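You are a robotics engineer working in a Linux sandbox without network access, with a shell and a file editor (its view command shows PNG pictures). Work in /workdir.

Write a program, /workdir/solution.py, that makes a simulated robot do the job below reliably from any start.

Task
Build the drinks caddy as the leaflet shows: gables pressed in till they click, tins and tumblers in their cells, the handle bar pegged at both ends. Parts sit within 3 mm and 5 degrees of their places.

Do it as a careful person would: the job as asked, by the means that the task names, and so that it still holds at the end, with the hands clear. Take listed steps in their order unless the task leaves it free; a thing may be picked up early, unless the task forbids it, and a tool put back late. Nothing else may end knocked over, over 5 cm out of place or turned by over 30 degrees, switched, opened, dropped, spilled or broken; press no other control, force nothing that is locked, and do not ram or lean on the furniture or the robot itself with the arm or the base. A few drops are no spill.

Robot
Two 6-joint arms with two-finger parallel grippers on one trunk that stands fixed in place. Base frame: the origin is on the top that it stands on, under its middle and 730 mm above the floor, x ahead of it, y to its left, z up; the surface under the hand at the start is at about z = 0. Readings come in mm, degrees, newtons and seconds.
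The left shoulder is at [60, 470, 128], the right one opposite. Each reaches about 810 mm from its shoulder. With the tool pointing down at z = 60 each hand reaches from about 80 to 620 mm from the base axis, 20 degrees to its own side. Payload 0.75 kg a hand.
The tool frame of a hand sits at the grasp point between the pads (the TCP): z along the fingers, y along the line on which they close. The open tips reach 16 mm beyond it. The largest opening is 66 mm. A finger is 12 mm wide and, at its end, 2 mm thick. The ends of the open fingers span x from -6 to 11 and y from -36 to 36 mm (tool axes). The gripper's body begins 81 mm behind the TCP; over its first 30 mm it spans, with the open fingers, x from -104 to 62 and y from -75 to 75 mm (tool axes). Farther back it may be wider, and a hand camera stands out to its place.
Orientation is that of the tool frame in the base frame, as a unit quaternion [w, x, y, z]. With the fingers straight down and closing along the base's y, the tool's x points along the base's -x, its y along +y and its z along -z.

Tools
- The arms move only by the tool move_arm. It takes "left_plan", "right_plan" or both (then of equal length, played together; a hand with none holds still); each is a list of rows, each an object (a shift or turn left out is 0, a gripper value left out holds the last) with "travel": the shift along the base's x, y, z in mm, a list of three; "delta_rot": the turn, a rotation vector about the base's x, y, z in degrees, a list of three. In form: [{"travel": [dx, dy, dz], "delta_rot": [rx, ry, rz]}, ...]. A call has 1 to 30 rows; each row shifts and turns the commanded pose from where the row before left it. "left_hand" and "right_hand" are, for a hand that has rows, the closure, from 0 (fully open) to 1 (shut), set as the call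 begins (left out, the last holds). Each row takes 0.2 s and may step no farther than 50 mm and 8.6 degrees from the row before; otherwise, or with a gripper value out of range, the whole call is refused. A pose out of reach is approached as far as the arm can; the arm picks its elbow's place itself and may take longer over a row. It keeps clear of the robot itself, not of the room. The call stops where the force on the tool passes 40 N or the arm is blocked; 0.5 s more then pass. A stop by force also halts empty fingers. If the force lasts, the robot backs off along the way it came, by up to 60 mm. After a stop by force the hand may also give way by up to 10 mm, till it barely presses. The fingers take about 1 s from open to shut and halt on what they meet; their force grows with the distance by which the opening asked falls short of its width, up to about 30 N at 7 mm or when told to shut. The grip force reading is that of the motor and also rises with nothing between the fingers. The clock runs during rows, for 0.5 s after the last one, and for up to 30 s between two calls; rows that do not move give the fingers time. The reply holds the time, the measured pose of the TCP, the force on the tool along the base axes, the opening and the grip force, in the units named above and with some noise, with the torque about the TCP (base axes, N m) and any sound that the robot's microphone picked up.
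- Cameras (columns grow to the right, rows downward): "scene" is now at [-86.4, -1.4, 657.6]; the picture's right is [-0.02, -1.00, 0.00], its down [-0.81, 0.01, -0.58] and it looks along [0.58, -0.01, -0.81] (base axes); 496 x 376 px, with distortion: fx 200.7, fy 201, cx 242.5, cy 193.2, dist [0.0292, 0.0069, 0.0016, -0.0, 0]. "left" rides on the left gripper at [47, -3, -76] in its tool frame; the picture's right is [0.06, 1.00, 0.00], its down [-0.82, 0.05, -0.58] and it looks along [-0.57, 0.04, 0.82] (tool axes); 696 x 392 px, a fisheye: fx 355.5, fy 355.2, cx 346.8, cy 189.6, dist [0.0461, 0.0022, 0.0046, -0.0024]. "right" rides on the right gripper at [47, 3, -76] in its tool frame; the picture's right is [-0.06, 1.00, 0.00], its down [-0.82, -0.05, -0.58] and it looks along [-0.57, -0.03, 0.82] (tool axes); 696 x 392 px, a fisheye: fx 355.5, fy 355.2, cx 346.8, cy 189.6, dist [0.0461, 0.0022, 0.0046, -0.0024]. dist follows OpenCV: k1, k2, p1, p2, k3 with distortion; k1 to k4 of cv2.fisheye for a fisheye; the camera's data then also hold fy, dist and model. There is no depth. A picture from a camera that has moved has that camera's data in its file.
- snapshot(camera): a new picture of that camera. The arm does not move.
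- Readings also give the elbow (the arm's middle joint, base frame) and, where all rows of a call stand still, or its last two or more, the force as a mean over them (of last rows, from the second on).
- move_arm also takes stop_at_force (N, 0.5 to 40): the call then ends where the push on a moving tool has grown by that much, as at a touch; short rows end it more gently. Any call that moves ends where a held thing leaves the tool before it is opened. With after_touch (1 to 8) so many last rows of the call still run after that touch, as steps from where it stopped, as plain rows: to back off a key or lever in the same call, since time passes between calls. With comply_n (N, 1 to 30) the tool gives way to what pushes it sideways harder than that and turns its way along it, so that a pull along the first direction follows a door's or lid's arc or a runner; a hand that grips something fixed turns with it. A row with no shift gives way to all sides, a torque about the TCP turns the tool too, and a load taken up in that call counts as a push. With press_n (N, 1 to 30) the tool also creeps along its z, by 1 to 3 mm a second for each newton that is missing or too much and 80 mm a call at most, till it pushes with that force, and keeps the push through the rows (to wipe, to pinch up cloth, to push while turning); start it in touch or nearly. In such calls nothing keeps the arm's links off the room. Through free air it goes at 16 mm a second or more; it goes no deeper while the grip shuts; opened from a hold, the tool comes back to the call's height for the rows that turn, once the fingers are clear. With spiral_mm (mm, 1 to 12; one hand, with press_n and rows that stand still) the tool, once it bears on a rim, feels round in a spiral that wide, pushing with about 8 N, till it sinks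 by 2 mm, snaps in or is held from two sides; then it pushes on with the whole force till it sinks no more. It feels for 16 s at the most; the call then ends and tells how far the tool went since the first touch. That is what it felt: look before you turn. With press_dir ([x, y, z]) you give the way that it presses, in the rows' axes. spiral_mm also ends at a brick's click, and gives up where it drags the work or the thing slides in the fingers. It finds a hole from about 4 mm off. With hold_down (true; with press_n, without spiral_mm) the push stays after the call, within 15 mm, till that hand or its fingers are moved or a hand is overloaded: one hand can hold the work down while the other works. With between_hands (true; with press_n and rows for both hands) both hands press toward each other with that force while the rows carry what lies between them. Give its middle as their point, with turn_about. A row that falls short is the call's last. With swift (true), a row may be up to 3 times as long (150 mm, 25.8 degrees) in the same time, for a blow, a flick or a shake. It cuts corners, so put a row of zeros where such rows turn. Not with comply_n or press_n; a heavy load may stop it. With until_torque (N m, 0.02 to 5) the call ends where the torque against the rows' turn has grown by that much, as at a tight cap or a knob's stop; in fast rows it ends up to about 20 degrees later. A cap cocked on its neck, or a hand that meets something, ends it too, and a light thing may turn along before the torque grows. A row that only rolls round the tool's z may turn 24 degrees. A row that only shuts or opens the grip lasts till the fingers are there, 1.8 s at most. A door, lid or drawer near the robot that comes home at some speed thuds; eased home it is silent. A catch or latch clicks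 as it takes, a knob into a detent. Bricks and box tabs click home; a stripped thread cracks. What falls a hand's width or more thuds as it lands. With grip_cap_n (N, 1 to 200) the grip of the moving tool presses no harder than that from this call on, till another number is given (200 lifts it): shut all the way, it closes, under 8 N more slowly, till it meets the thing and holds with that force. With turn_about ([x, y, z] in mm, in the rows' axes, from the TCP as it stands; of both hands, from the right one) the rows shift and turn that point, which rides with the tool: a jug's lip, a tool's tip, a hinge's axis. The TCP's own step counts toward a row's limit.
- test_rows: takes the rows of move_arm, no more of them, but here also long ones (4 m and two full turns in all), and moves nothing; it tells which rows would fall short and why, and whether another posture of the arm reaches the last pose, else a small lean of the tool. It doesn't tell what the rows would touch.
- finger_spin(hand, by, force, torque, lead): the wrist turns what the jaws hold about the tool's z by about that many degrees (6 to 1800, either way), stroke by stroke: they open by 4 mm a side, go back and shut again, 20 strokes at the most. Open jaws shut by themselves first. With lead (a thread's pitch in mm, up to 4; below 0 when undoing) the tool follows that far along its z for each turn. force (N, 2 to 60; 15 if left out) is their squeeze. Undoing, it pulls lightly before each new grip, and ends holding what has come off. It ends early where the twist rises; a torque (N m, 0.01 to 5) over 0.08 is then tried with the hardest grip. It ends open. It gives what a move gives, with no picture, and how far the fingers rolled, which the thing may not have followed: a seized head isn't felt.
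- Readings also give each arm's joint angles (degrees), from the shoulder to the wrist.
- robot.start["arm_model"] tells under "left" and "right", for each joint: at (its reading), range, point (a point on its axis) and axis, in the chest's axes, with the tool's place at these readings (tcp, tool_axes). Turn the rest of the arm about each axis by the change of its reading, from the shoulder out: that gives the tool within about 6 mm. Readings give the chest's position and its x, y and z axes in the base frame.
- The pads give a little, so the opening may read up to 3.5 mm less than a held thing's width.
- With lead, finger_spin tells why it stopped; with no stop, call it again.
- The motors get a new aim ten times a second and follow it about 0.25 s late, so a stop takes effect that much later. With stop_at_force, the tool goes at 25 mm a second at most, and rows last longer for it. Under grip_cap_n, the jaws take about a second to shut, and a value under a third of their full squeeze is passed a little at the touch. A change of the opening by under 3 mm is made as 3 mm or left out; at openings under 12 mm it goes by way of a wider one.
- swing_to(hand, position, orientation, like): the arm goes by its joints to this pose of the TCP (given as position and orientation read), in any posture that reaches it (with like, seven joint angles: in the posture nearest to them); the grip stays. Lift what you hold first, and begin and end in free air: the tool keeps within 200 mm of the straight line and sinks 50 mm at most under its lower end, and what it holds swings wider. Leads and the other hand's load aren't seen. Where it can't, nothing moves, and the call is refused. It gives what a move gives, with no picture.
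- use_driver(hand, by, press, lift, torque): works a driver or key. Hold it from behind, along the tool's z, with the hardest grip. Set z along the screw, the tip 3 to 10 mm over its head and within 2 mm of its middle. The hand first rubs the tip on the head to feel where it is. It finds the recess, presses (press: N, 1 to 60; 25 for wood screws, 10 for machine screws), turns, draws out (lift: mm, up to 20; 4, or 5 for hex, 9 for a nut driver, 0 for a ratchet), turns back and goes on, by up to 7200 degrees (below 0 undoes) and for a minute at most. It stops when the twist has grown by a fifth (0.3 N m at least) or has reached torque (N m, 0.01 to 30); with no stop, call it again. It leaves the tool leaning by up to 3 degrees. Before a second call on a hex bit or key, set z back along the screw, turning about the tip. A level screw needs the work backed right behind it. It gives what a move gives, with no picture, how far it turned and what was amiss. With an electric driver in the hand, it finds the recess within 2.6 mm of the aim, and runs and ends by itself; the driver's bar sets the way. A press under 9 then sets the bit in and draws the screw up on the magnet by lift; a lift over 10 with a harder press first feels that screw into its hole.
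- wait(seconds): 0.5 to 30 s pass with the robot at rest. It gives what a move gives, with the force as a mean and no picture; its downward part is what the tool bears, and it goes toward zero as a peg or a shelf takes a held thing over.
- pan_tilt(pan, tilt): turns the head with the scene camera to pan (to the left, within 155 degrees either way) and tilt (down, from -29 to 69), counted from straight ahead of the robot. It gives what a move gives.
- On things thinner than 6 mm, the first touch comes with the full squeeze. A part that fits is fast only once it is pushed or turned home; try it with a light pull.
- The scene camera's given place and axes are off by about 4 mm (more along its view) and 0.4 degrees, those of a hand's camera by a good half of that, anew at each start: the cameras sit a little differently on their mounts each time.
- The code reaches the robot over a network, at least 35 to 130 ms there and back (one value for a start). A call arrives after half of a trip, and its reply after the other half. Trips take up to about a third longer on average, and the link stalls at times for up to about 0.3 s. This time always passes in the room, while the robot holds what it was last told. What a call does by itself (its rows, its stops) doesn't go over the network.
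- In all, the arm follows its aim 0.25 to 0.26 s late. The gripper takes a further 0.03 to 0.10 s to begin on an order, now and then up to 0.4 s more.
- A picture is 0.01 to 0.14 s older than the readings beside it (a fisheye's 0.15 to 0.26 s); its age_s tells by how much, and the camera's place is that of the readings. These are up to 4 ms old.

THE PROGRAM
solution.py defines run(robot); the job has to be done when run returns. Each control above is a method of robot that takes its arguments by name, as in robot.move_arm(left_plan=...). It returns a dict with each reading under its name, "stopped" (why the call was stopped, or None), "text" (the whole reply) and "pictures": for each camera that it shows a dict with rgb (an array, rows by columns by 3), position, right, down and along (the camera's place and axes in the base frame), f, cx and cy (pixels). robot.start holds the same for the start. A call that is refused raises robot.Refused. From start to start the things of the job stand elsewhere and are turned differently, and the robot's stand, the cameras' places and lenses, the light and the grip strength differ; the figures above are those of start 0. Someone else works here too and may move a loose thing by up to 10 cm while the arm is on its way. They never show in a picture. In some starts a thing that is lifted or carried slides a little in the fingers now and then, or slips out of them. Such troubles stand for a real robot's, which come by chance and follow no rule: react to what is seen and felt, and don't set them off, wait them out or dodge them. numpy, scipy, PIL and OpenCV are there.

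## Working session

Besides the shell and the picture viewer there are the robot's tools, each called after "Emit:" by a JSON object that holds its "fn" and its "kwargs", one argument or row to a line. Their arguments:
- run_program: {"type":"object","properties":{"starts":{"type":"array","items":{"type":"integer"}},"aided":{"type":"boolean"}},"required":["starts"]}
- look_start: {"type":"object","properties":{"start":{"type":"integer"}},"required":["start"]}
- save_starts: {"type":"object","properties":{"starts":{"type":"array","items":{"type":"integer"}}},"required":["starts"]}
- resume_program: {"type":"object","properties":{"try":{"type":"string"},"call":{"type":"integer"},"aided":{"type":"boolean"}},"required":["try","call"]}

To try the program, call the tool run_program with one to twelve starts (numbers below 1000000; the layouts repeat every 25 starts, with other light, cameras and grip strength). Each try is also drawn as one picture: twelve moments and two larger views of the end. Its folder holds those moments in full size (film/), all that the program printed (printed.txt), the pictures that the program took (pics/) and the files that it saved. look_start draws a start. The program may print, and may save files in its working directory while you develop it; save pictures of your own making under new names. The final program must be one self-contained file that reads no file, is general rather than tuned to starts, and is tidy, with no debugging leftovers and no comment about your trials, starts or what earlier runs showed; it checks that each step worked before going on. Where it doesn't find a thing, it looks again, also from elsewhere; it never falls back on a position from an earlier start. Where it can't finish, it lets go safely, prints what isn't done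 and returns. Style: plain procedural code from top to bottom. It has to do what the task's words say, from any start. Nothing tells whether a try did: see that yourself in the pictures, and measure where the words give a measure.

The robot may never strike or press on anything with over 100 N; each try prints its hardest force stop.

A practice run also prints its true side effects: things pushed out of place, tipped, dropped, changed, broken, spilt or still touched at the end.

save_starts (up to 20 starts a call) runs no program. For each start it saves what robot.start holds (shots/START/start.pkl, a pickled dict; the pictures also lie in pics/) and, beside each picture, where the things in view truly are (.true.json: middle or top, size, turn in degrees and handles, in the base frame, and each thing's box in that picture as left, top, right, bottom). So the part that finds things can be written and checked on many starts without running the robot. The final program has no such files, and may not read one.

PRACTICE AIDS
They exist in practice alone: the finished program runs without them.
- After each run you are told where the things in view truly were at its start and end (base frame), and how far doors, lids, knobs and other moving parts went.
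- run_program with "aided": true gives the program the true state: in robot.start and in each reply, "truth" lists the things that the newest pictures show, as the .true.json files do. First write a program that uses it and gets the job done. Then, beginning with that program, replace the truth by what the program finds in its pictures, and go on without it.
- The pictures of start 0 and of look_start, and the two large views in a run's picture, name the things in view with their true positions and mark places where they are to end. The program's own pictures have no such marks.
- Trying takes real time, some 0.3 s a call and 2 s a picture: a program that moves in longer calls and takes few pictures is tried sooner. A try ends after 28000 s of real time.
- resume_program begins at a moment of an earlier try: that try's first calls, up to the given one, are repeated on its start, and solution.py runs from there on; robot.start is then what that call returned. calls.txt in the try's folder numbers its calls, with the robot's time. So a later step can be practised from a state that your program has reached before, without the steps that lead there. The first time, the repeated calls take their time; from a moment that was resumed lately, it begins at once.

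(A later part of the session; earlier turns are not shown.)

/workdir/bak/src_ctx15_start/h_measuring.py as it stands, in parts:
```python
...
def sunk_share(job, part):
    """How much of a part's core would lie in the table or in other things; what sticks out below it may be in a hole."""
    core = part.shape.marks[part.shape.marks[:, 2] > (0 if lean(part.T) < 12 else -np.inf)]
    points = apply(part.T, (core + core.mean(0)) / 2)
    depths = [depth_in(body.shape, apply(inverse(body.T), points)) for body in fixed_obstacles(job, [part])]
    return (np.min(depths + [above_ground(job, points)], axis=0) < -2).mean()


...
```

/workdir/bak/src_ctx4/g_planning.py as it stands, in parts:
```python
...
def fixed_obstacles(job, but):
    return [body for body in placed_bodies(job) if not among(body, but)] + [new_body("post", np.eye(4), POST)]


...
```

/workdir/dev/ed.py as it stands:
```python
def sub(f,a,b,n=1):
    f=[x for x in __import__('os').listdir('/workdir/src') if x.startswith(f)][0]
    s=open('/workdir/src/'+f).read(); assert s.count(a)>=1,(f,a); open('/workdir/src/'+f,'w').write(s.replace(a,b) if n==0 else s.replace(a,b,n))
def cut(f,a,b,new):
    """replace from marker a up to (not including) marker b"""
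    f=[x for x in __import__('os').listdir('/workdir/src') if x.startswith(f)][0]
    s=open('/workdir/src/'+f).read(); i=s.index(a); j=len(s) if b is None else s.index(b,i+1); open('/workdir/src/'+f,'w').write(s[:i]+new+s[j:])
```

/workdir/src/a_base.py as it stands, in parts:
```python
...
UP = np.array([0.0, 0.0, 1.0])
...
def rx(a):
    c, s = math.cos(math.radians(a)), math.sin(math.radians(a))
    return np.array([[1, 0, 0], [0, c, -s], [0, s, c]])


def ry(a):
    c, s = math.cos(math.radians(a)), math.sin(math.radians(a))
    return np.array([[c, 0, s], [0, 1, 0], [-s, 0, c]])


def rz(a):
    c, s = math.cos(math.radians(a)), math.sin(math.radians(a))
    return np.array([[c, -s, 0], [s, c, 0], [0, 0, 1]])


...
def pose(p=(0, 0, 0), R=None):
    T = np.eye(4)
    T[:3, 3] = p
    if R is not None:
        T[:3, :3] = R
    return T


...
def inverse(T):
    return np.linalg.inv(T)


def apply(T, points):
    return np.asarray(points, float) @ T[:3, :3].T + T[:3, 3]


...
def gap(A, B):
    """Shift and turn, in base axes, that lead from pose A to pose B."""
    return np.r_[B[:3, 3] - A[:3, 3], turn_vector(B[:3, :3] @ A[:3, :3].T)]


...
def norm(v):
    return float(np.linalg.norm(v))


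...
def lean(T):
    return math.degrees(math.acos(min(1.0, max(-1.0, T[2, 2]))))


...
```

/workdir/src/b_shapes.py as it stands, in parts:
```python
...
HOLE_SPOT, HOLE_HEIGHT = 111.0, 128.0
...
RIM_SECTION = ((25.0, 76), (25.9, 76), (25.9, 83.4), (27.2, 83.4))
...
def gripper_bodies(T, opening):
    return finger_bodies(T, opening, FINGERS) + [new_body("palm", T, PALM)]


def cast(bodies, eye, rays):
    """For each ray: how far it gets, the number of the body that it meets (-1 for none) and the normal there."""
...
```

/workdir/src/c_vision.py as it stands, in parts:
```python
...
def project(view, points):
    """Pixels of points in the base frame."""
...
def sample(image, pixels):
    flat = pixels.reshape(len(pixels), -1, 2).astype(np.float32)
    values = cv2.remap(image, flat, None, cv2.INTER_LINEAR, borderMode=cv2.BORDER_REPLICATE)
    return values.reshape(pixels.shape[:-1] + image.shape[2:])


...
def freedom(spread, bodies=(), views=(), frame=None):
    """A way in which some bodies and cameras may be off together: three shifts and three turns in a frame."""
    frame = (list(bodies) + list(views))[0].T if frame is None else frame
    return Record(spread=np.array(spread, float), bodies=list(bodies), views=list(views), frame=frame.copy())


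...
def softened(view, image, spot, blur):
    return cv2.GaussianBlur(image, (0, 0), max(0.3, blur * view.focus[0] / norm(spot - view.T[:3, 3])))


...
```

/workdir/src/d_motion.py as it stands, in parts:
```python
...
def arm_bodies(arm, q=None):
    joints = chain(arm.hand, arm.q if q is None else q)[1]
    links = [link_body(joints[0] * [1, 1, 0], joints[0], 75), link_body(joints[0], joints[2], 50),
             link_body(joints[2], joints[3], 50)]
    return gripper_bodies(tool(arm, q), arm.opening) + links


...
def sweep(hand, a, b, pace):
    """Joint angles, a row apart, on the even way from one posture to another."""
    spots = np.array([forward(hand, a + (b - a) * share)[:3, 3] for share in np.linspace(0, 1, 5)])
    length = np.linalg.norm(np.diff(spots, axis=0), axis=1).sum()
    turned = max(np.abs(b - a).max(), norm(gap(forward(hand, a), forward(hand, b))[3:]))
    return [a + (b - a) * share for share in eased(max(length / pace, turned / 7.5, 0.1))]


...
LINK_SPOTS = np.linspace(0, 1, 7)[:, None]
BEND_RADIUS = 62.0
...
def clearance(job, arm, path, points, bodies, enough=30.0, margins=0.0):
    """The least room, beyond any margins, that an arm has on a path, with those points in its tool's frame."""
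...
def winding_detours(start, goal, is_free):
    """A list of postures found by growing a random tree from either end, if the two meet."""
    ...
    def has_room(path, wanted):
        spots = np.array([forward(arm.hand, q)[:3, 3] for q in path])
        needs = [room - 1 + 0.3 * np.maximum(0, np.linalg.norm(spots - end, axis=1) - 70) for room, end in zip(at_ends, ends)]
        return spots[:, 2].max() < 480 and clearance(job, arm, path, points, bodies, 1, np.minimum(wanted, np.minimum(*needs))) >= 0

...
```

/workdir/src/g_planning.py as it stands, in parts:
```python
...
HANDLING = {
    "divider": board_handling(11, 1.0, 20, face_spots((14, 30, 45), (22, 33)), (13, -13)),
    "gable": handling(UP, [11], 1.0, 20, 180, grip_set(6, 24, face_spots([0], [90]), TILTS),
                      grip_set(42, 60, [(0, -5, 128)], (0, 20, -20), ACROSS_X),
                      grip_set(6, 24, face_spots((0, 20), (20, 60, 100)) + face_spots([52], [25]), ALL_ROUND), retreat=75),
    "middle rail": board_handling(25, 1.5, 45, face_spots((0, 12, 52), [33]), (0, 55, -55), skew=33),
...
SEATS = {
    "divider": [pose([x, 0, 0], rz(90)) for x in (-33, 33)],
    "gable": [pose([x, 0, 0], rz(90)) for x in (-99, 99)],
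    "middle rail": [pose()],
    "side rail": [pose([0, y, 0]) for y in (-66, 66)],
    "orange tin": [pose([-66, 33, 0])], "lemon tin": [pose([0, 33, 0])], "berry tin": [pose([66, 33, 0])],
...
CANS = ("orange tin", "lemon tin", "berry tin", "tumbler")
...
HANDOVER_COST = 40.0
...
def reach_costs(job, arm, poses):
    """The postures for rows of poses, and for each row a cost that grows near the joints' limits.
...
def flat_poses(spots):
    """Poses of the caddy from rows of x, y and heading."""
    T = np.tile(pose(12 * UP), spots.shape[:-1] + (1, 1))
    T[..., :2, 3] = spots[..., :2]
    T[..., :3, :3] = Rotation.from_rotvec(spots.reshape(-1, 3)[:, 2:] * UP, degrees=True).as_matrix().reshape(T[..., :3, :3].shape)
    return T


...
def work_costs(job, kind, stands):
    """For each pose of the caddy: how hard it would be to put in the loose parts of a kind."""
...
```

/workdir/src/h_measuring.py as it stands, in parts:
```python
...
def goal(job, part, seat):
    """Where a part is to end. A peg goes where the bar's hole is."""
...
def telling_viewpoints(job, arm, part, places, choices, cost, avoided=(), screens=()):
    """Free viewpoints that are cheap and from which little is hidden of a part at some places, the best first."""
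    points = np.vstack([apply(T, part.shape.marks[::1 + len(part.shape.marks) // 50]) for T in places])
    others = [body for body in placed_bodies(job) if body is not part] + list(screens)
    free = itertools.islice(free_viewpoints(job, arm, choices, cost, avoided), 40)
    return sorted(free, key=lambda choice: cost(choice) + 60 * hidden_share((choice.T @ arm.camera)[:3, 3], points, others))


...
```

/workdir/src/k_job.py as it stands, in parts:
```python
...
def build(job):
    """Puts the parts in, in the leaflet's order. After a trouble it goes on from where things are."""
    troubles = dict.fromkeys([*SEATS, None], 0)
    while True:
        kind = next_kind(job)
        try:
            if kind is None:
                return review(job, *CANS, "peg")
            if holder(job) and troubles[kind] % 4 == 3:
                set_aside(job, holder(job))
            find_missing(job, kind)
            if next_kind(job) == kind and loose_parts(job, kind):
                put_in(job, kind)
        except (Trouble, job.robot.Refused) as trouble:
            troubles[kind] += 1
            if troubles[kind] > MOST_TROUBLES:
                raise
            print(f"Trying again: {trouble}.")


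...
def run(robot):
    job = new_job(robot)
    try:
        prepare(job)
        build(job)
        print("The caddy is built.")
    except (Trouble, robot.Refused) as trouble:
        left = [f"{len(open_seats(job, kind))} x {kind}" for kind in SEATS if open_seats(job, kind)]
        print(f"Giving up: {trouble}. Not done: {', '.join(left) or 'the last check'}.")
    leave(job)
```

```bash
cd /workdir && sed -n '/^def like_poses/,/^def look_closely/p' src/h_measuring.py && cat src/i_handling.py
```

```text
def like_poses(part, T, seed):
    """Poses in which a part looks much as in a given one: turned over and, for a tumbler, a little off."""
    middle, changes = pose((part.shape.low + part.shape.high) / 2), [pose(R=R) for R in (np.eye(3), rx(180), ry(180), rz(180))]
    if part.kind == "tumbler":
        changes[2:] = [pose(R=T[:3, :3].T @ rz(180) @ T[:3, :3])]
        changes += [change @ twist(errors) for change, errors in
                    zip(changes * 3, np.random.default_rng(seed).normal(size=(9, 6)) * [4, 4, 7, 10, 10, 0])]
    return [T @ middle @ change @ inverse(middle) for change in changes]


def find_in_views(job, part, views, spot):
    """Looks for a part in pictures of a spot: lying anyhow, where it was before, or in a seat. Tells whether it is there."""
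    radius = 25 + norm(part.shape.high - part.shape.low) / 2
    low, high = [*(spot[:2] - radius), 0], [*(spot[:2] + radius), 20 + radius]
    seats = open_seats(job, part.kind) if next_kind(job) == part.kind else []
    guesses = [part.came_from, part.last_seen] + [goal(job, part, seat) for seat in seats]
    if part.kind == "peg" and job.racks[1].T is not None:
        measure_rack(job, views)
        guesses += [job.racks[1].T @ pose([x, 50, 40]) for x in (-30, 30)]
    known = known_bodies(job)
    guesses = [T for T in guesses if T is not None and norm(T[:2, 3] - spot[:2]) < radius]
    guesses += [T @ rest for rest in rest_poses(part) for T, _ in hunt(views, [new_body(part.kind, rest)], low, high, known)]
    part.base = None
    guesses += [T for T, _ in candidates(job, part, views, low, high)] if part.kind in TELLING else []
    found = [Record(score=0)] + [try_pose(job, part, views, T, 0) for T in guesses]
    found += [try_pose(job, part, views, T, 0.08) for T in hunt_fallen(views, part.shape, low, high, known, 4)]
    for seed in range({"tumbler": 3, **dict.fromkeys(PLATES + RAILS, 2)}.get(part.kind, 0)):
        if 0.2 < (best := max(found, key=lambda item: item.score)).score < 0.95:
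            found += [try_pose(job, part, views, T, 0.08) for T in like_poses(part, best.T, seed)]
    best = max(found, key=lambda item: item.score)
    part.T = best.T if best.score > 0.5 else None
    return part.T is not None


def look_closely(job, part, spot):


# ---------------------------------------------------------------- taking and handing over

def grasp(job, arm, part, hold, grip):
    """Goes the last stretch to a part, shuts the fingers on it and returns the grip as it has come out.

    Where that fails, they open and draw back."""
    set_opening(job, arm, hold.opening)
    target = part.T @ grip
    for back, pace in ((24, 12), (8, 8), (0, 4)):
        stopped = go(job, arm, target @ pose(-back * UP), pace)["stopped"]
        off = gap(np.eye(4), inverse(target) @ tool(arm))
        if stopped or off[2] + back < -4:
            back_off(job, arm, 50 - back)
            raise Trouble(f"the fingers met something on their way to the {part.kind}")
    set_opening(job, arm, 0)
    if abs(arm.opening - (hold.width - 1.5)) > max(3.5, hold.width / 8):
        set_opening(job, arm, hold.opening)
        back_off(job, arm, 50)
        raise Trouble(f"the fingers did not get the {part.kind}")
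    return grip @ twist(off * [1, 0, 1, 0, 1, 0])


def seize(job, plan):
    """Looks at a part from the side and from before the grasp, and grasps it; returns the grip."""
    arm, part, grip = plan.arm, plan.part, plan.turn @ plan.grip
    first = inspect(job, arm, part, postures(arm, part.T @ grip))
    confirm(job, part, [first], 8)
    job.failed_picks.append(plan)
    reach(job, arm, part.T @ grip @ pose(-50 * UP))
    confirm(job, part, [look(job, arm.hand)] + [first] * (part.kind == "peg" or lean(part.T) > 45), 2)
    if spare_of(postures(arm, pick_poses(part, grip[None])[0, 0])).min() < 1.5:
        raise Trouble(f"the {part.kind} is out of reach with this grip")
    grip = inverse(plan.turn) @ grasp(job, arm, part, plan.hold, grip)
    job.failed_picks.clear()
    return grip


def take(job, plan):
    arm, part = plan.arm, plan.part
    arm.grip, arm.holds, arm.hold = seize(job, plan), part, plan.hold
    part.base, part.done, part.came_from = None, False, part.T
    carry(arm)
    if entered_seat(job, part) is None:
        go(job, arm, shifted(tool(arm), 45 * UP), 10, free=False)


def let_go(job, arm, retreat):
    """Opens the fingers to where they have most room on both sides, and draws them back."""
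    def room(opening):
        fingers = hand_points(opening)[:-len(PALM_POINTS)]
        points = apply(tool(arm), np.vstack([fingers - back * UP for back in (0, 10, 20)]))
        return room_for(NOWHERE, points, np.zeros(len(points)), obstacles(job, arm), 5)

    arm.holds = None
    set_opening(job, arm, max((min(arm.opening + more, FULL_OPENING) for more in (7, 9, 11, 13)), key=room))
    back_off(job, arm, retreat)


def hand_over(job, over):
    """Passes the held part to the other hand."""
    giver, taker = over.giver.arm, over.arm
    part = giver.holds
    reach(job, giver, over.meeting.T @ giver.grip)
    giver.grip = inverse(over.turn) @ giver.grip
    carry(giver)
    travel(job, taker, part.T @ over.grip @ pose(-50 * UP), winding=True, **closure(taker, FULL_OPENING))
    for doubt in (4, 1.5):
        if support(measure_offer(job, giver, doubt), part) < SEEN:
            raise Trouble(f"the {part.kind} does not show in the fingers")
        go(job, taker, part.T @ over.grip @ pose(-40 * UP), 8, still=2)
    taker.grip, taker.holds, taker.hold = grasp(job, taker, part, over.hold, over.grip), part, over.hold
    let_go(job, giver, 90)


def sweep_out(job, peg, plan):
    """Pushes a peg that lies wedged in its rack out onto the table, with shut fingers."""
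    rack = job.racks[1]
    views = [inspect(job, plan.arm, peg, postures(plan.arm, rack.T @ plan.poses[0]))]
    measure_rack(job, views)
    confirm(job, peg, views, 8)
    if not (plan := plan_sweep(job, peg)):
        return
    arm, (above, start, *_, end, away) = plan.arm, plan.poses
    reach(job, arm, rack.T @ above, **closure(arm, 0))
    measure_rack(job, [look(job, arm.hand)])
    go(job, arm, rack.T @ above, 8, still=3)
    if go(job, arm, rack.T @ start, 6)["stopped"] or norm(gap(tool(arm), rack.T @ start)[:3]) > 4:
        go(job, arm, rack.T @ above, 10, free=False)
        raise Trouble("the fingers met something on their way into the rack")
    go(job, arm, rack.T @ end, 6, free=False)
    go(job, arm, shifted(tool(arm), gap(end, away)[:3]), 10, free=False)
    peg.T = rack.T @ pose([np.sign(end[0, 3]) * 125, 23, 0])
    lose(job, peg)


def set_aside(job, arm):
    """Lays the held part on a free spot of the table, unless it is in its seat's opening, and lets go of it."""
    part, random = arm.holds, np.random.default_rng(6)
    if entered_seat(job, part) is not None:
        return let_go(job, arm, HANDLING[part.kind].retreat)
    as_held = pose(-(part.shape.corners @ part.T[2, :3]).min() * UP, part.T[:3, :3])
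    spots = random.uniform([150, -450, -180], [550, 450, 180], (4000, 3))
    bodies, points = fixed_obstacles(job, [part]), hand_points(arm.opening + 8)
    choices = []
    for lying in (rest_poses(part)[part.kind not in (*CANS, "bar")], as_held):
        places = flat_poses(spots) @ pose(-12 * UP) @ lying @ random.choice(HANDLING[part.kind].turns, len(spots))
        outlines = places[:, None, :2, 3] + part.shape.marks[::5] @ np.swapaxes(places[:, :2, :3], -1, -2)
        roomy = sample(free_table(job, [part]), (outlines - CORNER)[..., ::-1] / FINE).min(1)
        tools = places[np.argsort(-roomy)[:300]] @ arm.grip
        cost, row = best_row(job, arm, np.stack([pose(60 * UP) @ tools, tools, tools @ pose(-50 * UP)], 1), points, bodies)
        choices.append((cost + 100 * (lying is as_held), tools[row]))
    cost, target = min(choices, key=lambda choice: choice[0])
    if cost == np.inf:
        raise Trouble(f"there is no room to lay the {part.kind} down")
    reach(job, arm, shifted(target, 60 * UP))
    for height, pace in ((10, 10), (0, 4)):
        go(job, arm, shifted(target, height * UP), pace, free=False)
    let_go(job, arm, 50)


# ---------------------------------------------------------------- setting in

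BAR_SHORT = 3.0


def advance(job, arm, seat, short, pace, free=False):
    """Leads the held part along its way till it is that far short of its seat; tells by how much it stays behind."""
    part = arm.holds
    go(job, arm, goal(job, part, seat) @ pose(short * HANDLING[part.kind].way) @ arm.grip, pace, free=free)
    return offset(job, part, seat)[0] - short


def above_caddy(job, arm, T):
    """A free pose of the tool near the given one, with the held part above the caddy; that one if there is none."""
    part = arm.holds
    top = max(apply(body.T, body.shape.corners)[:, 2].max() for body in group_of(job, job.floor))
    rise = max(0, top + 15 - apply(T @ inverse(arm.grip), part.shape.corners)[:, 2].min())
    points, bodies = hand_points(arm.opening, part, arm.grip), fixed_obstacles(job, [part])
    for distance, angle in itertools.product(range(0, 200, 25), range(0, 360, 45)):
        q = joints_for(arm, shifted(T, rz(angle) @ [distance, 0, rise]), 3)
        if q is not None and np.abs(q - postures(arm, T)).max() < 90 and clearance(job, arm, [q], points, bodies) > 8:
            return tool(arm, q)
    return T


def arrive(job, arm, seat):
    """Brings the held part above the caddy and, if that stands as it did, before its seat; measures both there."""
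    part, grip, arrival = arm.holds, arm.grip, HANDLING[arm.holds.kind].arrival
    reach(job, arm, above_caddy(job, arm, goal(job, part, seat) @ arrival @ grip))
    check_caddy(job)
    views = [watch(job, arm, job.floor.T @ seat), look(job, arm.hand)]
    confirm(job, job.floor, views, 5)
    check_swing(job, arm, views[1])
    travel(job, arm, goal(job, part, seat) @ arrival @ grip, winding=True)
    measure_hold(job, arm, 4)
    if norm(gap(grip, arm.grip)[:3]) > 6:
        raise Trouble(f"the {part.kind} has slid in the fingers")


def feel_round(job, arm):
    """Lets the held part, which bears on a rim, feel round for the opening, and measures where that has led."""
    send(job, arm, [], 10, press_n=6, spiral_mm=4, press_dir=[0, 0, -1])
    lose_command(arm)
    measure_hold(job, arm, 7)
    measure_hold(job, arm, 2)


def try_gate(job, arm, seat, gate, attempt):
    """Leads the held part on into a narrow opening; tells whether all of it got in.

    The arm does not feel it when the bar pushes the caddy along, or a rail catches at one end and swings."""
    part, way = arm.holds, HANDLING[arm.holds.kind].way
    if part.kind not in ("bar", *RAILS):
        return advance(job, arm, seat, gate - 6, 3) < 3.5
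    advance(job, arm, seat, gate - (9 if part.kind == "bar" else 8 + attempt / 2), 3)
    measure_hold(job, arm, 5 if part.kind == "bar" else 3)
    behind = (apply(inverse(goal(job, part, seat)) @ part.T, part.shape.corners) - part.shape.corners) @ way
    return behind.max() < gate - (4 if part.kind == "bar" else 5)


def pass_gate(job, arm, seat, gate):
    """Brings the held part through a narrow opening: it is measured before it, and drawn back where it meets the rim."""
    rules = HANDLING[arm.holds.kind]
    free, across = gate == rules.gates[0], np.cross(rules.way, [0, 1, 0])
    for attempt in range(7):
        advance(job, arm, seat, gate + 8, 8, free and not attempt)
        measure_hold(job, arm, 1.5)
        aimed = seat @ pose((attempt > 2) * turn(90 * attempt * rules.way) @ across)
        for beyond in (4.5, 2, 5, 2, 5, 2):
            advance(job, arm, aimed, gate + beyond, 3, free)
            if beyond == 2 and offset(job, arm.holds, aimed)[1] < rules.slack:
                break
        if try_gate(job, arm, aimed, gate, attempt):
            return
        if attempt % 2 and arm.holds.kind in PLATES:
            feel_round(job, arm)
            if offset(job, arm.holds, seat)[0] < gate - 3:
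                return
    raise Trouble(f"the {arm.holds.kind} does not go in")


def check_slant(job, arm):
    """A side rail that sticks aslant would wedge under a push far from its higher end; it is taken anew near that end."""
    def height(pick):
        return apply(rail.T @ pick.turn @ pick.grip, PAD)[2]

    rail, hold = arm.holds, arm.hold
    if abs(rail.T[2, 0]) * 99 - rail.T[2, 0] * apply(arm.grip, PAD)[0] > 3.5:
        let_go(job, arm, 45)
        picks = [pick_choice(job, arm, rail, hold, number) for number in range(len(hold.grips))]
        take(job, min(picks, key=lambda pick: pick.cost - 20 * height(pick)))
        raise Trouble(f"the {rail.kind} sticks aslant")


def press_down(job, arm, seat, most):
    """Pushes the held part down ever harder, up to a force or till it is home, and eases off."""
    part, q = arm.holds, postures(arm, shifted(tool(arm), -UP))
    for force in range(5, most + 1, 5):
        stopped = bear_on(job, arm, q, -force * UP)["stopped"]
        if stopped or (job.clicked if part.kind == "gable" else offset(job, part, seat)[0] < -0.5):
            break
    bear_on(job, arm, arm.q, 0 * UP)


def slide_bar(job, arm, seat, short, distance):
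    """Slides the bar, by the held peg that is that far short of its seat, till that is at a distance from the middle."""
    bar, outward = parts_of(job, "bar")[0], np.sign(seat[0, 3]) * job.floor.T[:3, 0]
    advance(job, arm, seat, short, 4)
    before, T = arm.holds.T[:3, 3], goal(job, arm.holds, seat) @ pose(short * UP)
    go(job, arm, shifted(T, (distance - (T - job.floor.T)[:3, 3] @ outward) * outward) @ arm.grip, 2, free=False)
    bar.T = shifted(bar.T, (arm.holds.T[:3, 3] - before) @ outward * outward)
    note_seat(bar)


def lower_can(job, arm, seat):
    """Stands the held can in the middle of its cell."""
    for attempt in range(5):
        advance(job, arm, seat, 7, 8, free=True)
        measure_hold(job, arm, 1.5)
        advance(job, arm, seat, 3, 3, free=True)
        advance(job, arm, seat, -1.5, 4)
        measure_hold(job, arm, 1.5)
        short, aside = offset(job, arm.holds, seat)
        if short < 2.5 + 1.5 * attempt and aside < 1.3 + 0.4 * attempt:
            return
    raise Trouble(f"the {arm.holds.kind} does not go home")


def bring_home(job, arm, seat):
    """Leads the held part the last stretch, and measures that it has got there.

    A gable has to click. A peg whose head is past the gable's top sinks the rest of the way by itself."""
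    part = arm.holds
    end = BAR_SHORT if part.kind == "bar" else 0
    for attempt in range(4):
        if part.kind == "peg" and abs(apply(inverse(job.floor.T), goal(job, part, seat)[:3, 3])[0]) < HOLE_SPOT + 0.5 + attempt:
            slide_bar(job, arm, seat, 16, HOLE_SPOT + 1.3 + 0.5 * attempt)
        if part.kind != "side rail" or attempt or advance(job, arm, seat, 7, 4) < 4:
            advance(job, arm, seat, end or -1.5, 4)
        if part.kind == "gable" and not job.clicked:
            press_down(job, arm, seat, 30)
        elif attempt and part.kind not in ("bar", "peg") and offset(job, part, seat)[0] > 1.2:
            press_down(job, arm, seat, 10 * attempt)
        if part.kind == "gable" and job.clicked:
            return
        measure_hold(job, arm, 1.5)
        short, aside = offset(job, part, seat)
        off = abs(short - end) if part.kind == "bar" else max(abs(short), aside)
        if part.kind != "gable" and off < {"peg": 4, "bar": 2.5}.get(part.kind, 1.6 + 0.3 * attempt):
            return
        if part.kind == "side rail":
            check_slant(job, arm)
        advance(job, arm, seat, end + 5, 4)
    raise Trouble(f"the {part.kind} does not go home")


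def set_in(job, arm, seat):
    """Leads the held part into its seat, or further home; where it does not get in, it is drawn back."""
    rules, entered = HANDLING[arm.holds.kind], entered_seat(job, arm.holds) is not None
    job.clicked = False
    if entered:
        watch(job, arm, job.floor.T @ seat)
        measure_hold(job, arm, 2)
    else:
        arrive(job, arm, seat)
    try:
        if not entered:
            advance(job, arm, seat, rules.gates[0] + rules.hover - 4, 12, free=True)
            for gate in rules.gates:
                pass_gate(job, arm, seat, gate)
        (lower_can if arm.holds.kind in CANS else bring_home)(job, arm, seat)
    except Trouble:
        if arm.holds and entered_seat(job, arm.holds) is None:
            advance(job, arm, seat, rules.gates[0] + rules.hover, 8)
        raise


def move_caddy(job):
    """Slides the caddy, by one of its boards, to where the rest of the job is clearly easier, if there is such a place."""
    job.stand, plan = job.floor.T, plan_drag(job)
    if plan:
        arm, other = plan.arm, job.arms[OTHER[plan.arm.hand]]
        park(job, other)
        seize(job, plan)
        hold = inverse(job.floor.T) @ tool(arm)
        try:
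            park(job, other)
            follow(job, arm, drag_rows(job, arm, plan.way, hold), still=2, free=False)
        finally:
            job.stand = tool(arm) @ inverse(hold)
            put_group(job, job.floor, job.stand)
            let_go(job, arm, HANDLING[plan.part.kind].retreat)
        confirm(job, job.floor, [look(job, arm.hand)], 5)
```

```bash
cd /workdir && python dev/lint.py | tail -20; awk 'length>125 {n++} END {print n}' src/*.py; awk 'length>130 {print FILENAME": "FNR": "length}' src/*.py | wc -l; cat dev/build.py; cat dev/x6.py; cat src/a_base.py | head -40
```

```text
unused ['FINGER', 'FINGERTIP', 'RIM_SECTION', 'angle']
long 
dups []
29
9
import sys; sys.path.insert(0,'/workdir/dev')
from dbg import source
s=source()
if len(sys.argv)>1:
    s="import os\nos.environ['OMP_NUM_THREADS']=os.environ['OPENBLAS_NUM_THREADS']='1'\n"+s+'\n\n'+open('/workdir/dev/hook.py').read()+'\n'.join(open(f).read() for f in sys.argv[1:] if f!='-')
open('/workdir/solution.py','w').write(s); compile(s,'s','exec')
MOST_TROUBLES=5
def run(robot):
  try:
    job=start_job(robot); build(job); P('BUILT'); print('BUILT')
  except Exception as e: P(traceback.format_exc()); print('FAILED',repr(e)[:100]); job=DBG.job
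  leave(job)
  P('cpu',time.process_time())
"""Builds the drinks caddy. Lengths are in mm, angles in degrees, poses are 4 x 4 matrices."""
import contextlib
import functools
import heapq
import itertools
import math
from types import SimpleNamespace as Record

import cv2
import numpy as np
from scipy import ndimage
from scipy.optimize import least_squares
from scipy.spatial import ConvexHull
from scipy.spatial.transform import Rotation

HANDS = ("left", "right")
OTHER = {"left": "right", "right": "left"}
UP = np.array([0.0, 0.0, 1.0])
DOWN = np.diag([-1.0, 1.0, -1.0])


class Trouble(Exception):
    """A step did not work."""


class NoWay(Trouble):
    """An arm cannot get to a pose; it has not moved."""


# ---------------------------------------------------------------- poses

def rx(a):
    c, s = math.cos(math.radians(a)), math.sin(math.radians(a))
    return np.array([[1, 0, 0], [0, c, -s], [0, s, c]])


def ry(a):
    c, s = math.cos(math.radians(a)), math.sin(math.radians(a))
    return np.array([[c, 0, s], [0, 1, 0], [-s, 0, c]])
```

```bash
cd /workdir && grep -n "RIM_SECTION" src/*.py | cut -c1-150; awk 'length>125 {print FILENAME":"FNR": "$0}' src/*.py | cut -c5-
```

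```text
src/b_shapes.py:91:RIM_SECTION = ((25.0, 76), (25.9, 76), (25.9, 83.4), (27.2, 83.4))
src/b_shapes.py:93:TUMBLER_RIM = [np.array([rz(angle + side) @ [r, 0, z] for side in (0, 15) for r, z in RIM_SECTION]) for angle in range(0, 360, 15)]
b_shapes.py:81:     end += [np.array([p + [HOLE_SPOT, 0, z] for p in (*rim[i:i + 2], *outline[i:i + 2]) for z in (-8, 8)]) for i in range(16)]
b_shapes.py:93: TUMBLER_RIM = [np.array([rz(angle + side) @ [r, 0, z] for side in (0, 15) for r, z in RIM_SECTION]) for angle in range(0, 360, 15)]
c_vision.py:184:     weights *= (0.03 + inside) * np.where(marks.same[:, None], shading, 1 - (0.7 if colour == "steel" else 0.9) * own[:, 9:-1])
c_vision.py:400:             shown = sample(softened(view, image, poses[0, :3, 3], blur), pixels) * (distances < sample(sight.depth, pixels) + 8)
d_motion.py:281:         balls.append(np.vstack([apply(T, points), joints[2] + LINK_SPOTS * (joints[3] - joints[2]), apply(T, [0, 0, -160]), bend]))
d_motion.py:283:     radii = np.r_[np.zeros(len(points)), np.full(len(LINK_SPOTS) + 1, 42.0), BEND_RADIUS] + np.broadcast_to(margins, len(path))[:, None]
d_motion.py:319:         aim = (own[random.integers(len(own))][-1] + random.normal(size=6) * random.choice([6, 15, 30]) * [1, 1, 1, 1.5, 1.5, 1.5])
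d_motion.py:351:         needs = [room - 1 + 0.3 * np.maximum(0, np.linalg.norm(spots - end, axis=1) - 70) for room, end in zip(at_ends, ends)]
d_motion.py:352:         return spots[:, 2].max() < 480 and clearance(job, arm, path, points, bodies, 1, np.minimum(wanted, np.minimum(*needs))) >= 0
d_motion.py:355:         more = winding_detours(start, goal, lambda a, b: has_room([b], wanted) and has_room(sweep(arm.hand, a, b, 18), wanted))
g_planning.py:77: PALM_CORNERS = np.array([[0, -77, -70], [0, 77, -70], [64, 0, -80], [-106, 0, -82], [-106, 0, -138], [0, 0, -200], [0, 0, 0]])
g_planning.py:90:     poses = [seat @ rules.turns @ T @ grips[:, None] for T in [rules.arrival] + [pose(short * rules.way) for short in shorts]]
g_planning.py:133:     return Record(cost=cost + hold.costs[number], part=part, arm=arm, hold=hold, grip=grip, turn=HANDLING[part.kind].turns[row])
g_planning.py:183:     bodies += [body for back in (0, 15, 30) for body in gripper_bodies(giver.grip @ pose(-back * UP), giver.hold.width + 6)[:2]]
g_planning.py:204:                                        for arm, grip, back in ((giver.arm, giver.grip, 90), (taker.arm, taker.turn @ taker.grip, 50)))
g_planning.py:251:     """A cheap chain of holds that leads a part to a seat, from where it lies or from the present hold; None if there is none.
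g_planning.py:315:     T[..., :3, :3] = Rotation.from_rotvec(spots.reshape(-1, 3)[:, 2:] * UP, degrees=True).as_matrix().reshape(T[..., :3, :3].shape)
g_planning.py:348:     built = [new_body(other, T) for other in kinds[:kinds.index(kind) + 1] for T in SEATS[other] if norm(gap(T, seat)[:3]) > 1]
g_planning.py:383:     costs = np.array([[np.minimum(HANDOVER_COST + 25 + (place + hold.costs).min((0, 2)), 250) for place in places]] * len(seats))
g_planning.py:387:     return np.min([sum(costs[i, j] ** 2 for i, j in enumerate(order)) for order in itertools.permutations(range(len(seats)))], axis=0)
g_planning.py:432:     costs = np.min([sum(work_costs(job, kind, flat_poses(spots + [0, 0, half])) for kind in CANS) for half in halves], axis=0)
h_measuring.py:21:     whole = freedom([doubt, doubt, rise, tilt, tilt, swing * (lean(base.T) > 8 or base.kind not in CANS)], group, frame=middle)
h_measuring.py:179:     """A picture from the other hand, brought to where it sees the held part's way in from the side and is clear of the arm."""
h_measuring.py:190:         choices = telling_viewpoints(job, watcher, part, [seat @ rules.arrival, seat], choices, cost, avoided, arm_bodies(arm, path[0]))
h_measuring.py:301:     sizes = stats[:, cv2.CC_STAT_AREA] * (distances / view.focus[0]) ** 2 / np.sort(part.shape.high - part.shape.low)[1:].prod()
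h_measuring.py:336:     core, others = part.shape.marks[part.shape.marks[:, 2] > (0 if lean(part.T) < 12 else -np.inf)], fixed_obstacles(job, [part])
h_measuring.py:373:     pixels, met = project(view, view.T[:3, 3] + rays), cast([tumbler] + view.screens + fixed_obstacles(job, [tumbler]), view.T[:3, 3], rays)[1]
h_measuring.py:395:     middle, changes = pose((part.shape.low + part.shape.high) / 2), [pose(R=R) for R in (np.eye(3), rx(180), ry(180), rz(180))]
i_handling.py:258:         if part.kind == "peg" and abs(apply(inverse(job.floor.T), goal(job, part, seat)[:3, 3])[0]) < HOLE_SPOT + 0.5 + attempt:
```

```bash
cd /workdir && python - <<'E'
import sys; sys.path.insert(0,'dev')
from ed import *
sub('b_','''    end += [np.array([p + [HOLE_SPOT, 0, z] for p in (*rim[i:i + 2], *outline[i:i + 2]) for z in (-8, 8)]) for i in range(16)]''',
'''    end += [np.array([p + [HOLE_SPOT, 0, z] for p in (*rim[i:i + 2], *outline[i:i + 2]) for z in (-8, 8)])
            for i in range(16)]''')
sub('b_','''for r, z in RIM_SECTION]) for angle in range(0, 360, 15)]''','''for r, z in RIM_SECTION])
               for angle in range(0, 360, 15)]''')
sub('c_','''    weights *= (0.03 + inside) * np.where(marks.same[:, None], shading, 1 - (0.7 if colour == "steel" else 0.9) * own[:, 9:-1])''',
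'''    outside = 1 - (0.7 if colour == "steel" else 0.9) * own[:, 9:-1]
    weights *= (0.03 + inside) * np.where(marks.same[:, None], shading, outside)''')
sub('c_','''            shown = sample(softened(view, image, poses[0, :3, 3], blur), pixels) * (distances < sample(sight.depth, pixels) + 8)''',
'''            unhidden = distances < sample(sight.depth, pixels) + 8
            shown = sample(softened(view, image, poses[0, :3, 3], blur), pixels) * unhidden''')
sub('d_','''        balls.append(np.vstack([apply(T, points), joints[2] + LINK_SPOTS * (joints[3] - joints[2]), apply(T, [0, 0, -160]), bend]))''',
'''        forearm = joints[2] + LINK_SPOTS * (joints[3] - joints[2])
        balls.append(np.vstack([apply(T, points), forearm, apply(T, [0, 0, -160]), bend]))''')
sub('d_','''    radii = np.r_[np.zeros(len(points)), np.full(len(LINK_SPOTS) + 1, 42.0), BEND_RADIUS] + np.broadcast_to(margins, len(path))[:, None]''',
'''    radii = np.r_[np.zeros(len(points)), np.full(len(LINK_SPOTS) + 1, 42.0), BEND_RADIUS]
    radii = radii + np.broadcast_to(margins, len(path))[:, None]''')
sub('d_','''        aim = (own[random.integers(len(own))][-1] + random.normal(size=6) * random.choice([6, 15, 30]) * [1, 1, 1, 1.5, 1.5, 1.5])''',
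'''        aim = own[random.integers(len(own))][-1]
        aim = aim + random.normal(size=6) * random.choice([6, 15, 30]) * [1, 1, 1, 1.5, 1.5, 1.5]''')
sub('d_','''        needs = [room - 1 + 0.3 * np.maximum(0, np.linalg.norm(spots - end, axis=1) - 70) for room, end in zip(at_ends, ends)]
        return spots[:, 2].max() < 480 and clearance(job, arm, path, points, bodies, 1, np.minimum(wanted, np.minimum(*needs))) >= 0''',
'''        needs = np.minimum(*(room - 1 + 0.3 * np.maximum(0, np.linalg.norm(spots - end, axis=1) - 70)
                             for room, end in zip(at_ends, ends)))
        return spots[:, 2].max() < 480 and clearance(job, arm, path, points, bodies, 1, np.minimum(wanted, needs)) >= 0''')
sub('d_','''        more = winding_detours(start, goal, lambda a, b: has_room([b], wanted) and has_room(sweep(arm.hand, a, b, 18), wanted))''',
'''        more = winding_detours(start, goal,
                               lambda a, b: has_room([b], wanted) and has_room(sweep(arm.hand, a, b, 18), wanted))''')
sub('g_','''[-106, 0, -82], [-106, 0, -138], [0, 0, -200], [0, 0, 0]])''','''[-106, 0, -82], [-106, 0, -138],
                         [0, 0, -200], [0, 0, 0]])''')
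sub('g_','''    poses = [seat @ rules.turns @ T @ grips[:, None] for T in [rules.arrival] + [pose(short * rules.way) for short in shorts]]''',
'''    stations = [rules.arrival] + [pose(short * rules.way) for short in shorts]
    poses = [seat @ rules.turns @ T @ grips[:, None] for T in stations]''')
sub('g_','''part=part, arm=arm, hold=hold, grip=grip, turn=HANDLING[part.kind].turns[row])''','''part=part, arm=arm, hold=hold, grip=grip,
                  turn=HANDLING[part.kind].turns[row])''')
sub('g_','''    bodies += [body for back in (0, 15, 30) for body in gripper_bodies(giver.grip @ pose(-back * UP), giver.hold.width + 6)[:2]]''',
'''    for back in (0, 15, 30):
        bodies += gripper_bodies(giver.grip @ pose(-back * UP), giver.hold.width + 6)[:2]''')
sub('g_','''"""A cheap chain of holds that leads a part to a seat, from where it lies or from the present hold; None if there is none.''',
'''"""A cheap chain of holds that leads a part to a seat, from where it lies or from the present hold; else None.''')
sub('g_','''    T[..., :3, :3] = Rotation.from_rotvec(spots.reshape(-1, 3)[:, 2:] * UP, degrees=True).as_matrix().reshape(T[..., :3, :3].shape)''',
'''    turns = Rotation.from_rotvec(spots.reshape(-1, 3)[:, 2:] * UP, degrees=True)
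    T[..., :3, :3] = turns.as_matrix().reshape(T[..., :3, :3].shape)''')
sub('g_','''for T in SEATS[other] if norm(gap(T, seat)[:3]) > 1]''','''for T in SEATS[other]
             if norm(gap(T, seat)[:3]) > 1]''')
sub('g_','''    costs = np.array([[np.minimum(HANDOVER_COST + 25 + (place + hold.costs).min((0, 2)), 250) for place in places]] * len(seats))''',
'''    costs = [np.minimum(HANDOVER_COST + 25 + (place + hold.costs).min((0, 2)), 250) for place in places]
    costs = np.array([costs] * len(seats))''')
sub('g_','''    return np.min([sum(costs[i, j] ** 2 for i, j in enumerate(order)) for order in itertools.permutations(range(len(seats)))], axis=0)''',
'''    orders = itertools.permutations(range(len(seats)))
    return np.min([sum(costs[i, j] ** 2 for i, j in enumerate(order)) for order in orders], axis=0)''')
sub('g_','''    costs = np.min([sum(work_costs(job, kind, flat_poses(spots + [0, 0, half])) for kind in CANS) for half in halves], axis=0)''',
'''    costs = np.min([sum(work_costs(job, kind, flat_poses(spots + [0, 0, half])) for kind in CANS)
                    for half in halves], axis=0)''')
sub('h_','''    whole = freedom([doubt, doubt, rise, tilt, tilt, swing * (lean(base.T) > 8 or base.kind not in CANS)], group, frame=middle)''',
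'''    swing *= lean(base.T) > 8 or base.kind not in CANS
    whole = freedom([doubt, doubt, rise, tilt, tilt, swing], group, frame=middle)''')
sub('h_','''"""A picture from the other hand, brought to where it sees the held part's way in from the side and is clear of the arm."""''',
'''"""A picture from the other hand, brought to where it sees the held part's way in and is clear of the arm."""''')
sub('h_','''        choices = telling_viewpoints(job, watcher, part, [seat @ rules.arrival, seat], choices, cost, avoided, arm_bodies(arm, path[0]))''',
'''        choices = telling_viewpoints(job, watcher, part, [seat @ rules.arrival, seat], choices, cost, avoided,
                                     arm_bodies(arm, path[0]))''')
sub('h_','''    sizes = stats[:, cv2.CC_STAT_AREA] * (distances / view.focus[0]) ** 2 / np.sort(part.shape.high - part.shape.low)[1:].prod()''',
'''    broadside = np.sort(part.shape.high - part.shape.low)[1:].prod()
    sizes = stats[:, cv2.CC_STAT_AREA] * (distances / view.focus[0]) ** 2 / broadside''')
sub('h_','''    core, others = part.shape.marks[part.shape.marks[:, 2] > (0 if lean(part.T) < 12 else -np.inf)], fixed_obstacles(job, [part])
    points = apply(part.T, (core + core.mean(0)) / 2)''','''    core = part.shape.marks[part.shape.marks[:, 2] > (0 if lean(part.T) < 12 else -np.inf)]
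    points, others = apply(part.T, (core + core.mean(0)) / 2), fixed_obstacles(job, [part])''')
sub('h_','''    pixels, met = project(view, view.T[:3, 3] + rays), cast([tumbler] + view.screens + fixed_obstacles(job, [tumbler]), view.T[:3, 3], rays)[1]''',
'''    pixels = project(view, view.T[:3, 3] + rays)
    met = cast([tumbler] + view.screens + fixed_obstacles(job, [tumbler]), view.T[:3, 3], rays)[1]''')
sub('h_','''    middle, changes = pose((part.shape.low + part.shape.high) / 2), [pose(R=R) for R in (np.eye(3), rx(180), ry(180), rz(180))]''',
'''    middle = pose((part.shape.low + part.shape.high) / 2)
    changes = [pose(R=R) for R in (np.eye(3), rx(180), ry(180), rz(180))]''')
sub('i_','''        if part.kind == "peg" and abs(apply(inverse(job.floor.T), goal(job, part, seat)[:3, 3])[0]) < HOLE_SPOT + 0.5 + attempt:''',
'''        from_middle = abs(apply(inverse(job.floor.T), goal(job, part, seat)[:3, 3])[0])
        if part.kind == "peg" and from_middle < HOLE_SPOT + 0.5 + attempt:''')
sub('k_','''        except (Trouble, job.robot.Refused) as trouble:
            troubles[kind] += 1''','''        except (Trouble, job.robot.Refused, ValueError) as trouble:
            troubles[kind] += 1''')
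sub('k_','''    except (Trouble, robot.Refused) as trouble:
        left''','''    except Exception as trouble:
        left''')
E
sed -n '196,210p' src/g_planning.py; sed -n '378,396p' src/g_planning.py; sed -n '12,26p' src/h_measuring.py
```

```text
    random = np.random.default_rng(4)
    T = np.tile(np.eye(4), (40000, 1, 1))
    T[:, :3, :3] = Rotation.from_quat(random.normal(size=(len(T), 4))).as_matrix()
    T[:, :3, 3] = random.uniform([200, -200, 130], [500, 260, 330], (len(T), 3))
    return T[(spare_of(solve_joints(hand, T)) > 8) & (T[:, 2, 2] < 0.3)]


def plan_meeting(job, part, giver, taker):
    """The pose of a part at which two arms are at ease and clear of all things while it changes hands, and its cost."""
    T = offering_poses(giver.arm.hand) @ inverse(giver.grip)
    T = T[spare_of(postures(taker.arm, T @ taker.turn @ taker.grip)) > 5]
    (giving, costs), (taking, more) = (reach_costs(job, arm, np.stack([T @ grip, T @ grip @ pose(-back * UP)], 1))
                                       for arm, grip, back in ((giver.arm, giver.grip, 90), (taker.arm, taker.turn @ taker.grip, 50)))
    over_caddy = (np.abs((inverse(job.floor.T) @ T)[:, :2, 3]) < [140, 105]).all(1)
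    costs = costs + more + 0.05 * T[:, 2, 3] + 8 * over_caddy + 0.02 * np.abs(giving[:, 0] - giver.arm.q).max(1) - 20

def loose_parts(job, kind):
    return [body for body in placed_bodies(job) if body.kind == kind and not body.done]


def work_costs(job, kind, stands):
    """For each pose of the caddy: how hard it would be to put in the loose parts of a kind."""
    parts, seats, hold = loose_parts(job, kind), open_seats(job, kind), HANDLING[kind].sets[0]
    if not seats:
        return np.zeros(len(stands))
    places = [stand_places(job, kind, seat, stands) for seat in seats]
    costs = [np.minimum(HANDOVER_COST + 25 + (place + hold.costs).min((0, 2)), 250) for place in places]
    costs = np.array([costs] * len(seats))
    for i, part in enumerate(parts):
        picks = np.array(stand_picks(job, part))
        costs[i] = np.minimum(costs[i], [(place + picks[:, None]).min((0, 2)) for place in places])
    orders = itertools.permutations(range(len(seats)))
    return np.min([sum(costs[i, j] ** 2 for i, j in enumerate(order)) for order in orders], axis=0)

def group_freedoms(job, base, doubt):
    """How a thing on the table, and each part that it carries, may be off. The parts start from their seats."""
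    group = group_of(job, base)
    put_group(job, base, base.T)
    swing = 1.5 * math.degrees(doubt / norm(base.shape.high - base.shape.low))
    rise, tilt = max(1, 0.3 * doubt), 2 if base.kind == "peg" else max(0.2, 0.04 * doubt)
    if abs(wrap(lean(base.T), 90)) > 8:
        rise, tilt = doubt, swing
    middle = pose(apply(base.T, (base.shape.low + base.shape.high) / 2))
    swing *= lean(base.T) > 8 or base.kind not in CANS
    whole = freedom([doubt, doubt, rise, tilt, tilt, swing], group, frame=middle)
    return [whole] + [freedom(PLAY.get(part.kind, CAN_PLAY) if part.done else RACK_PLAY, [part]) for part in group[1:]]


def reaches_for(views, T, doubt):
```

```bash
cd /workdir && python - <<'E'
import sys; sys.path.insert(0,'dev')
from ed import *
sub('g_','''    (giving, costs), (taking, more) = (reach_costs(job, arm, np.stack([T @ grip, T @ grip @ pose(-back * UP)], 1))
                                       for arm, grip, back in ((giver.arm, giver.grip, 90), (taker.arm, taker.turn @ taker.grip, 50)))''',
'''    (giving, costs), (taking, more) = (
        reach_costs(job, arm, np.stack([T @ grip, T @ grip @ pose(-back * UP)], 1))
        for arm, grip, back in ((giver.arm, giver.grip, 90), (taker.arm, taker.turn @ taker.grip, 50)))''')
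E
awk 'length>125 {print FILENAME":"FNR}' src/*.py; python dev/lint.py; ls dev/resume.txt 2>/dev/null; python dev/build.py dev/x6.py && cp -r src bak/src_ctx16_a && df -h /workdir | tail -1; du -sh runs; cat dev/endchk.py
```

```text
unused ['FINGER', 'FINGERTIP', 'RIM_SECTION', 'angle']
long 
dups []
/dev/vda        252G   28G   55G  34% /
26G	runs
import sys,re,numpy as np
def check(n,pts):
    # pts: floor, div, side, div, side, mid, gable, 6 cans (x,y each)
    p=np.array(pts,float).reshape(-1,2); c=p[:6].mean(0)
    u=(p[6]-c)*99; d=p[1]-p[3]; u+=d*33*np.sign(d@u); s=p[2]-p[4]; s=np.array([s[1],-s[0]]); u+=s*66*np.sign(s@u); u/=np.linalg.norm(u)
    q=(p[7:]-c)@np.array([u,[-u[1],u[0]]]).T; seat=np.c_[np.round(q[:,0]/66)*66,np.sign(q[:,1])*33]
    print(n,np.linalg.norm(q-seat,axis=1).round(1))
for l in sys.stdin:
    v=[float(x) for x in l.split()]
    if v: check(int(v[0]),v[1:])
```

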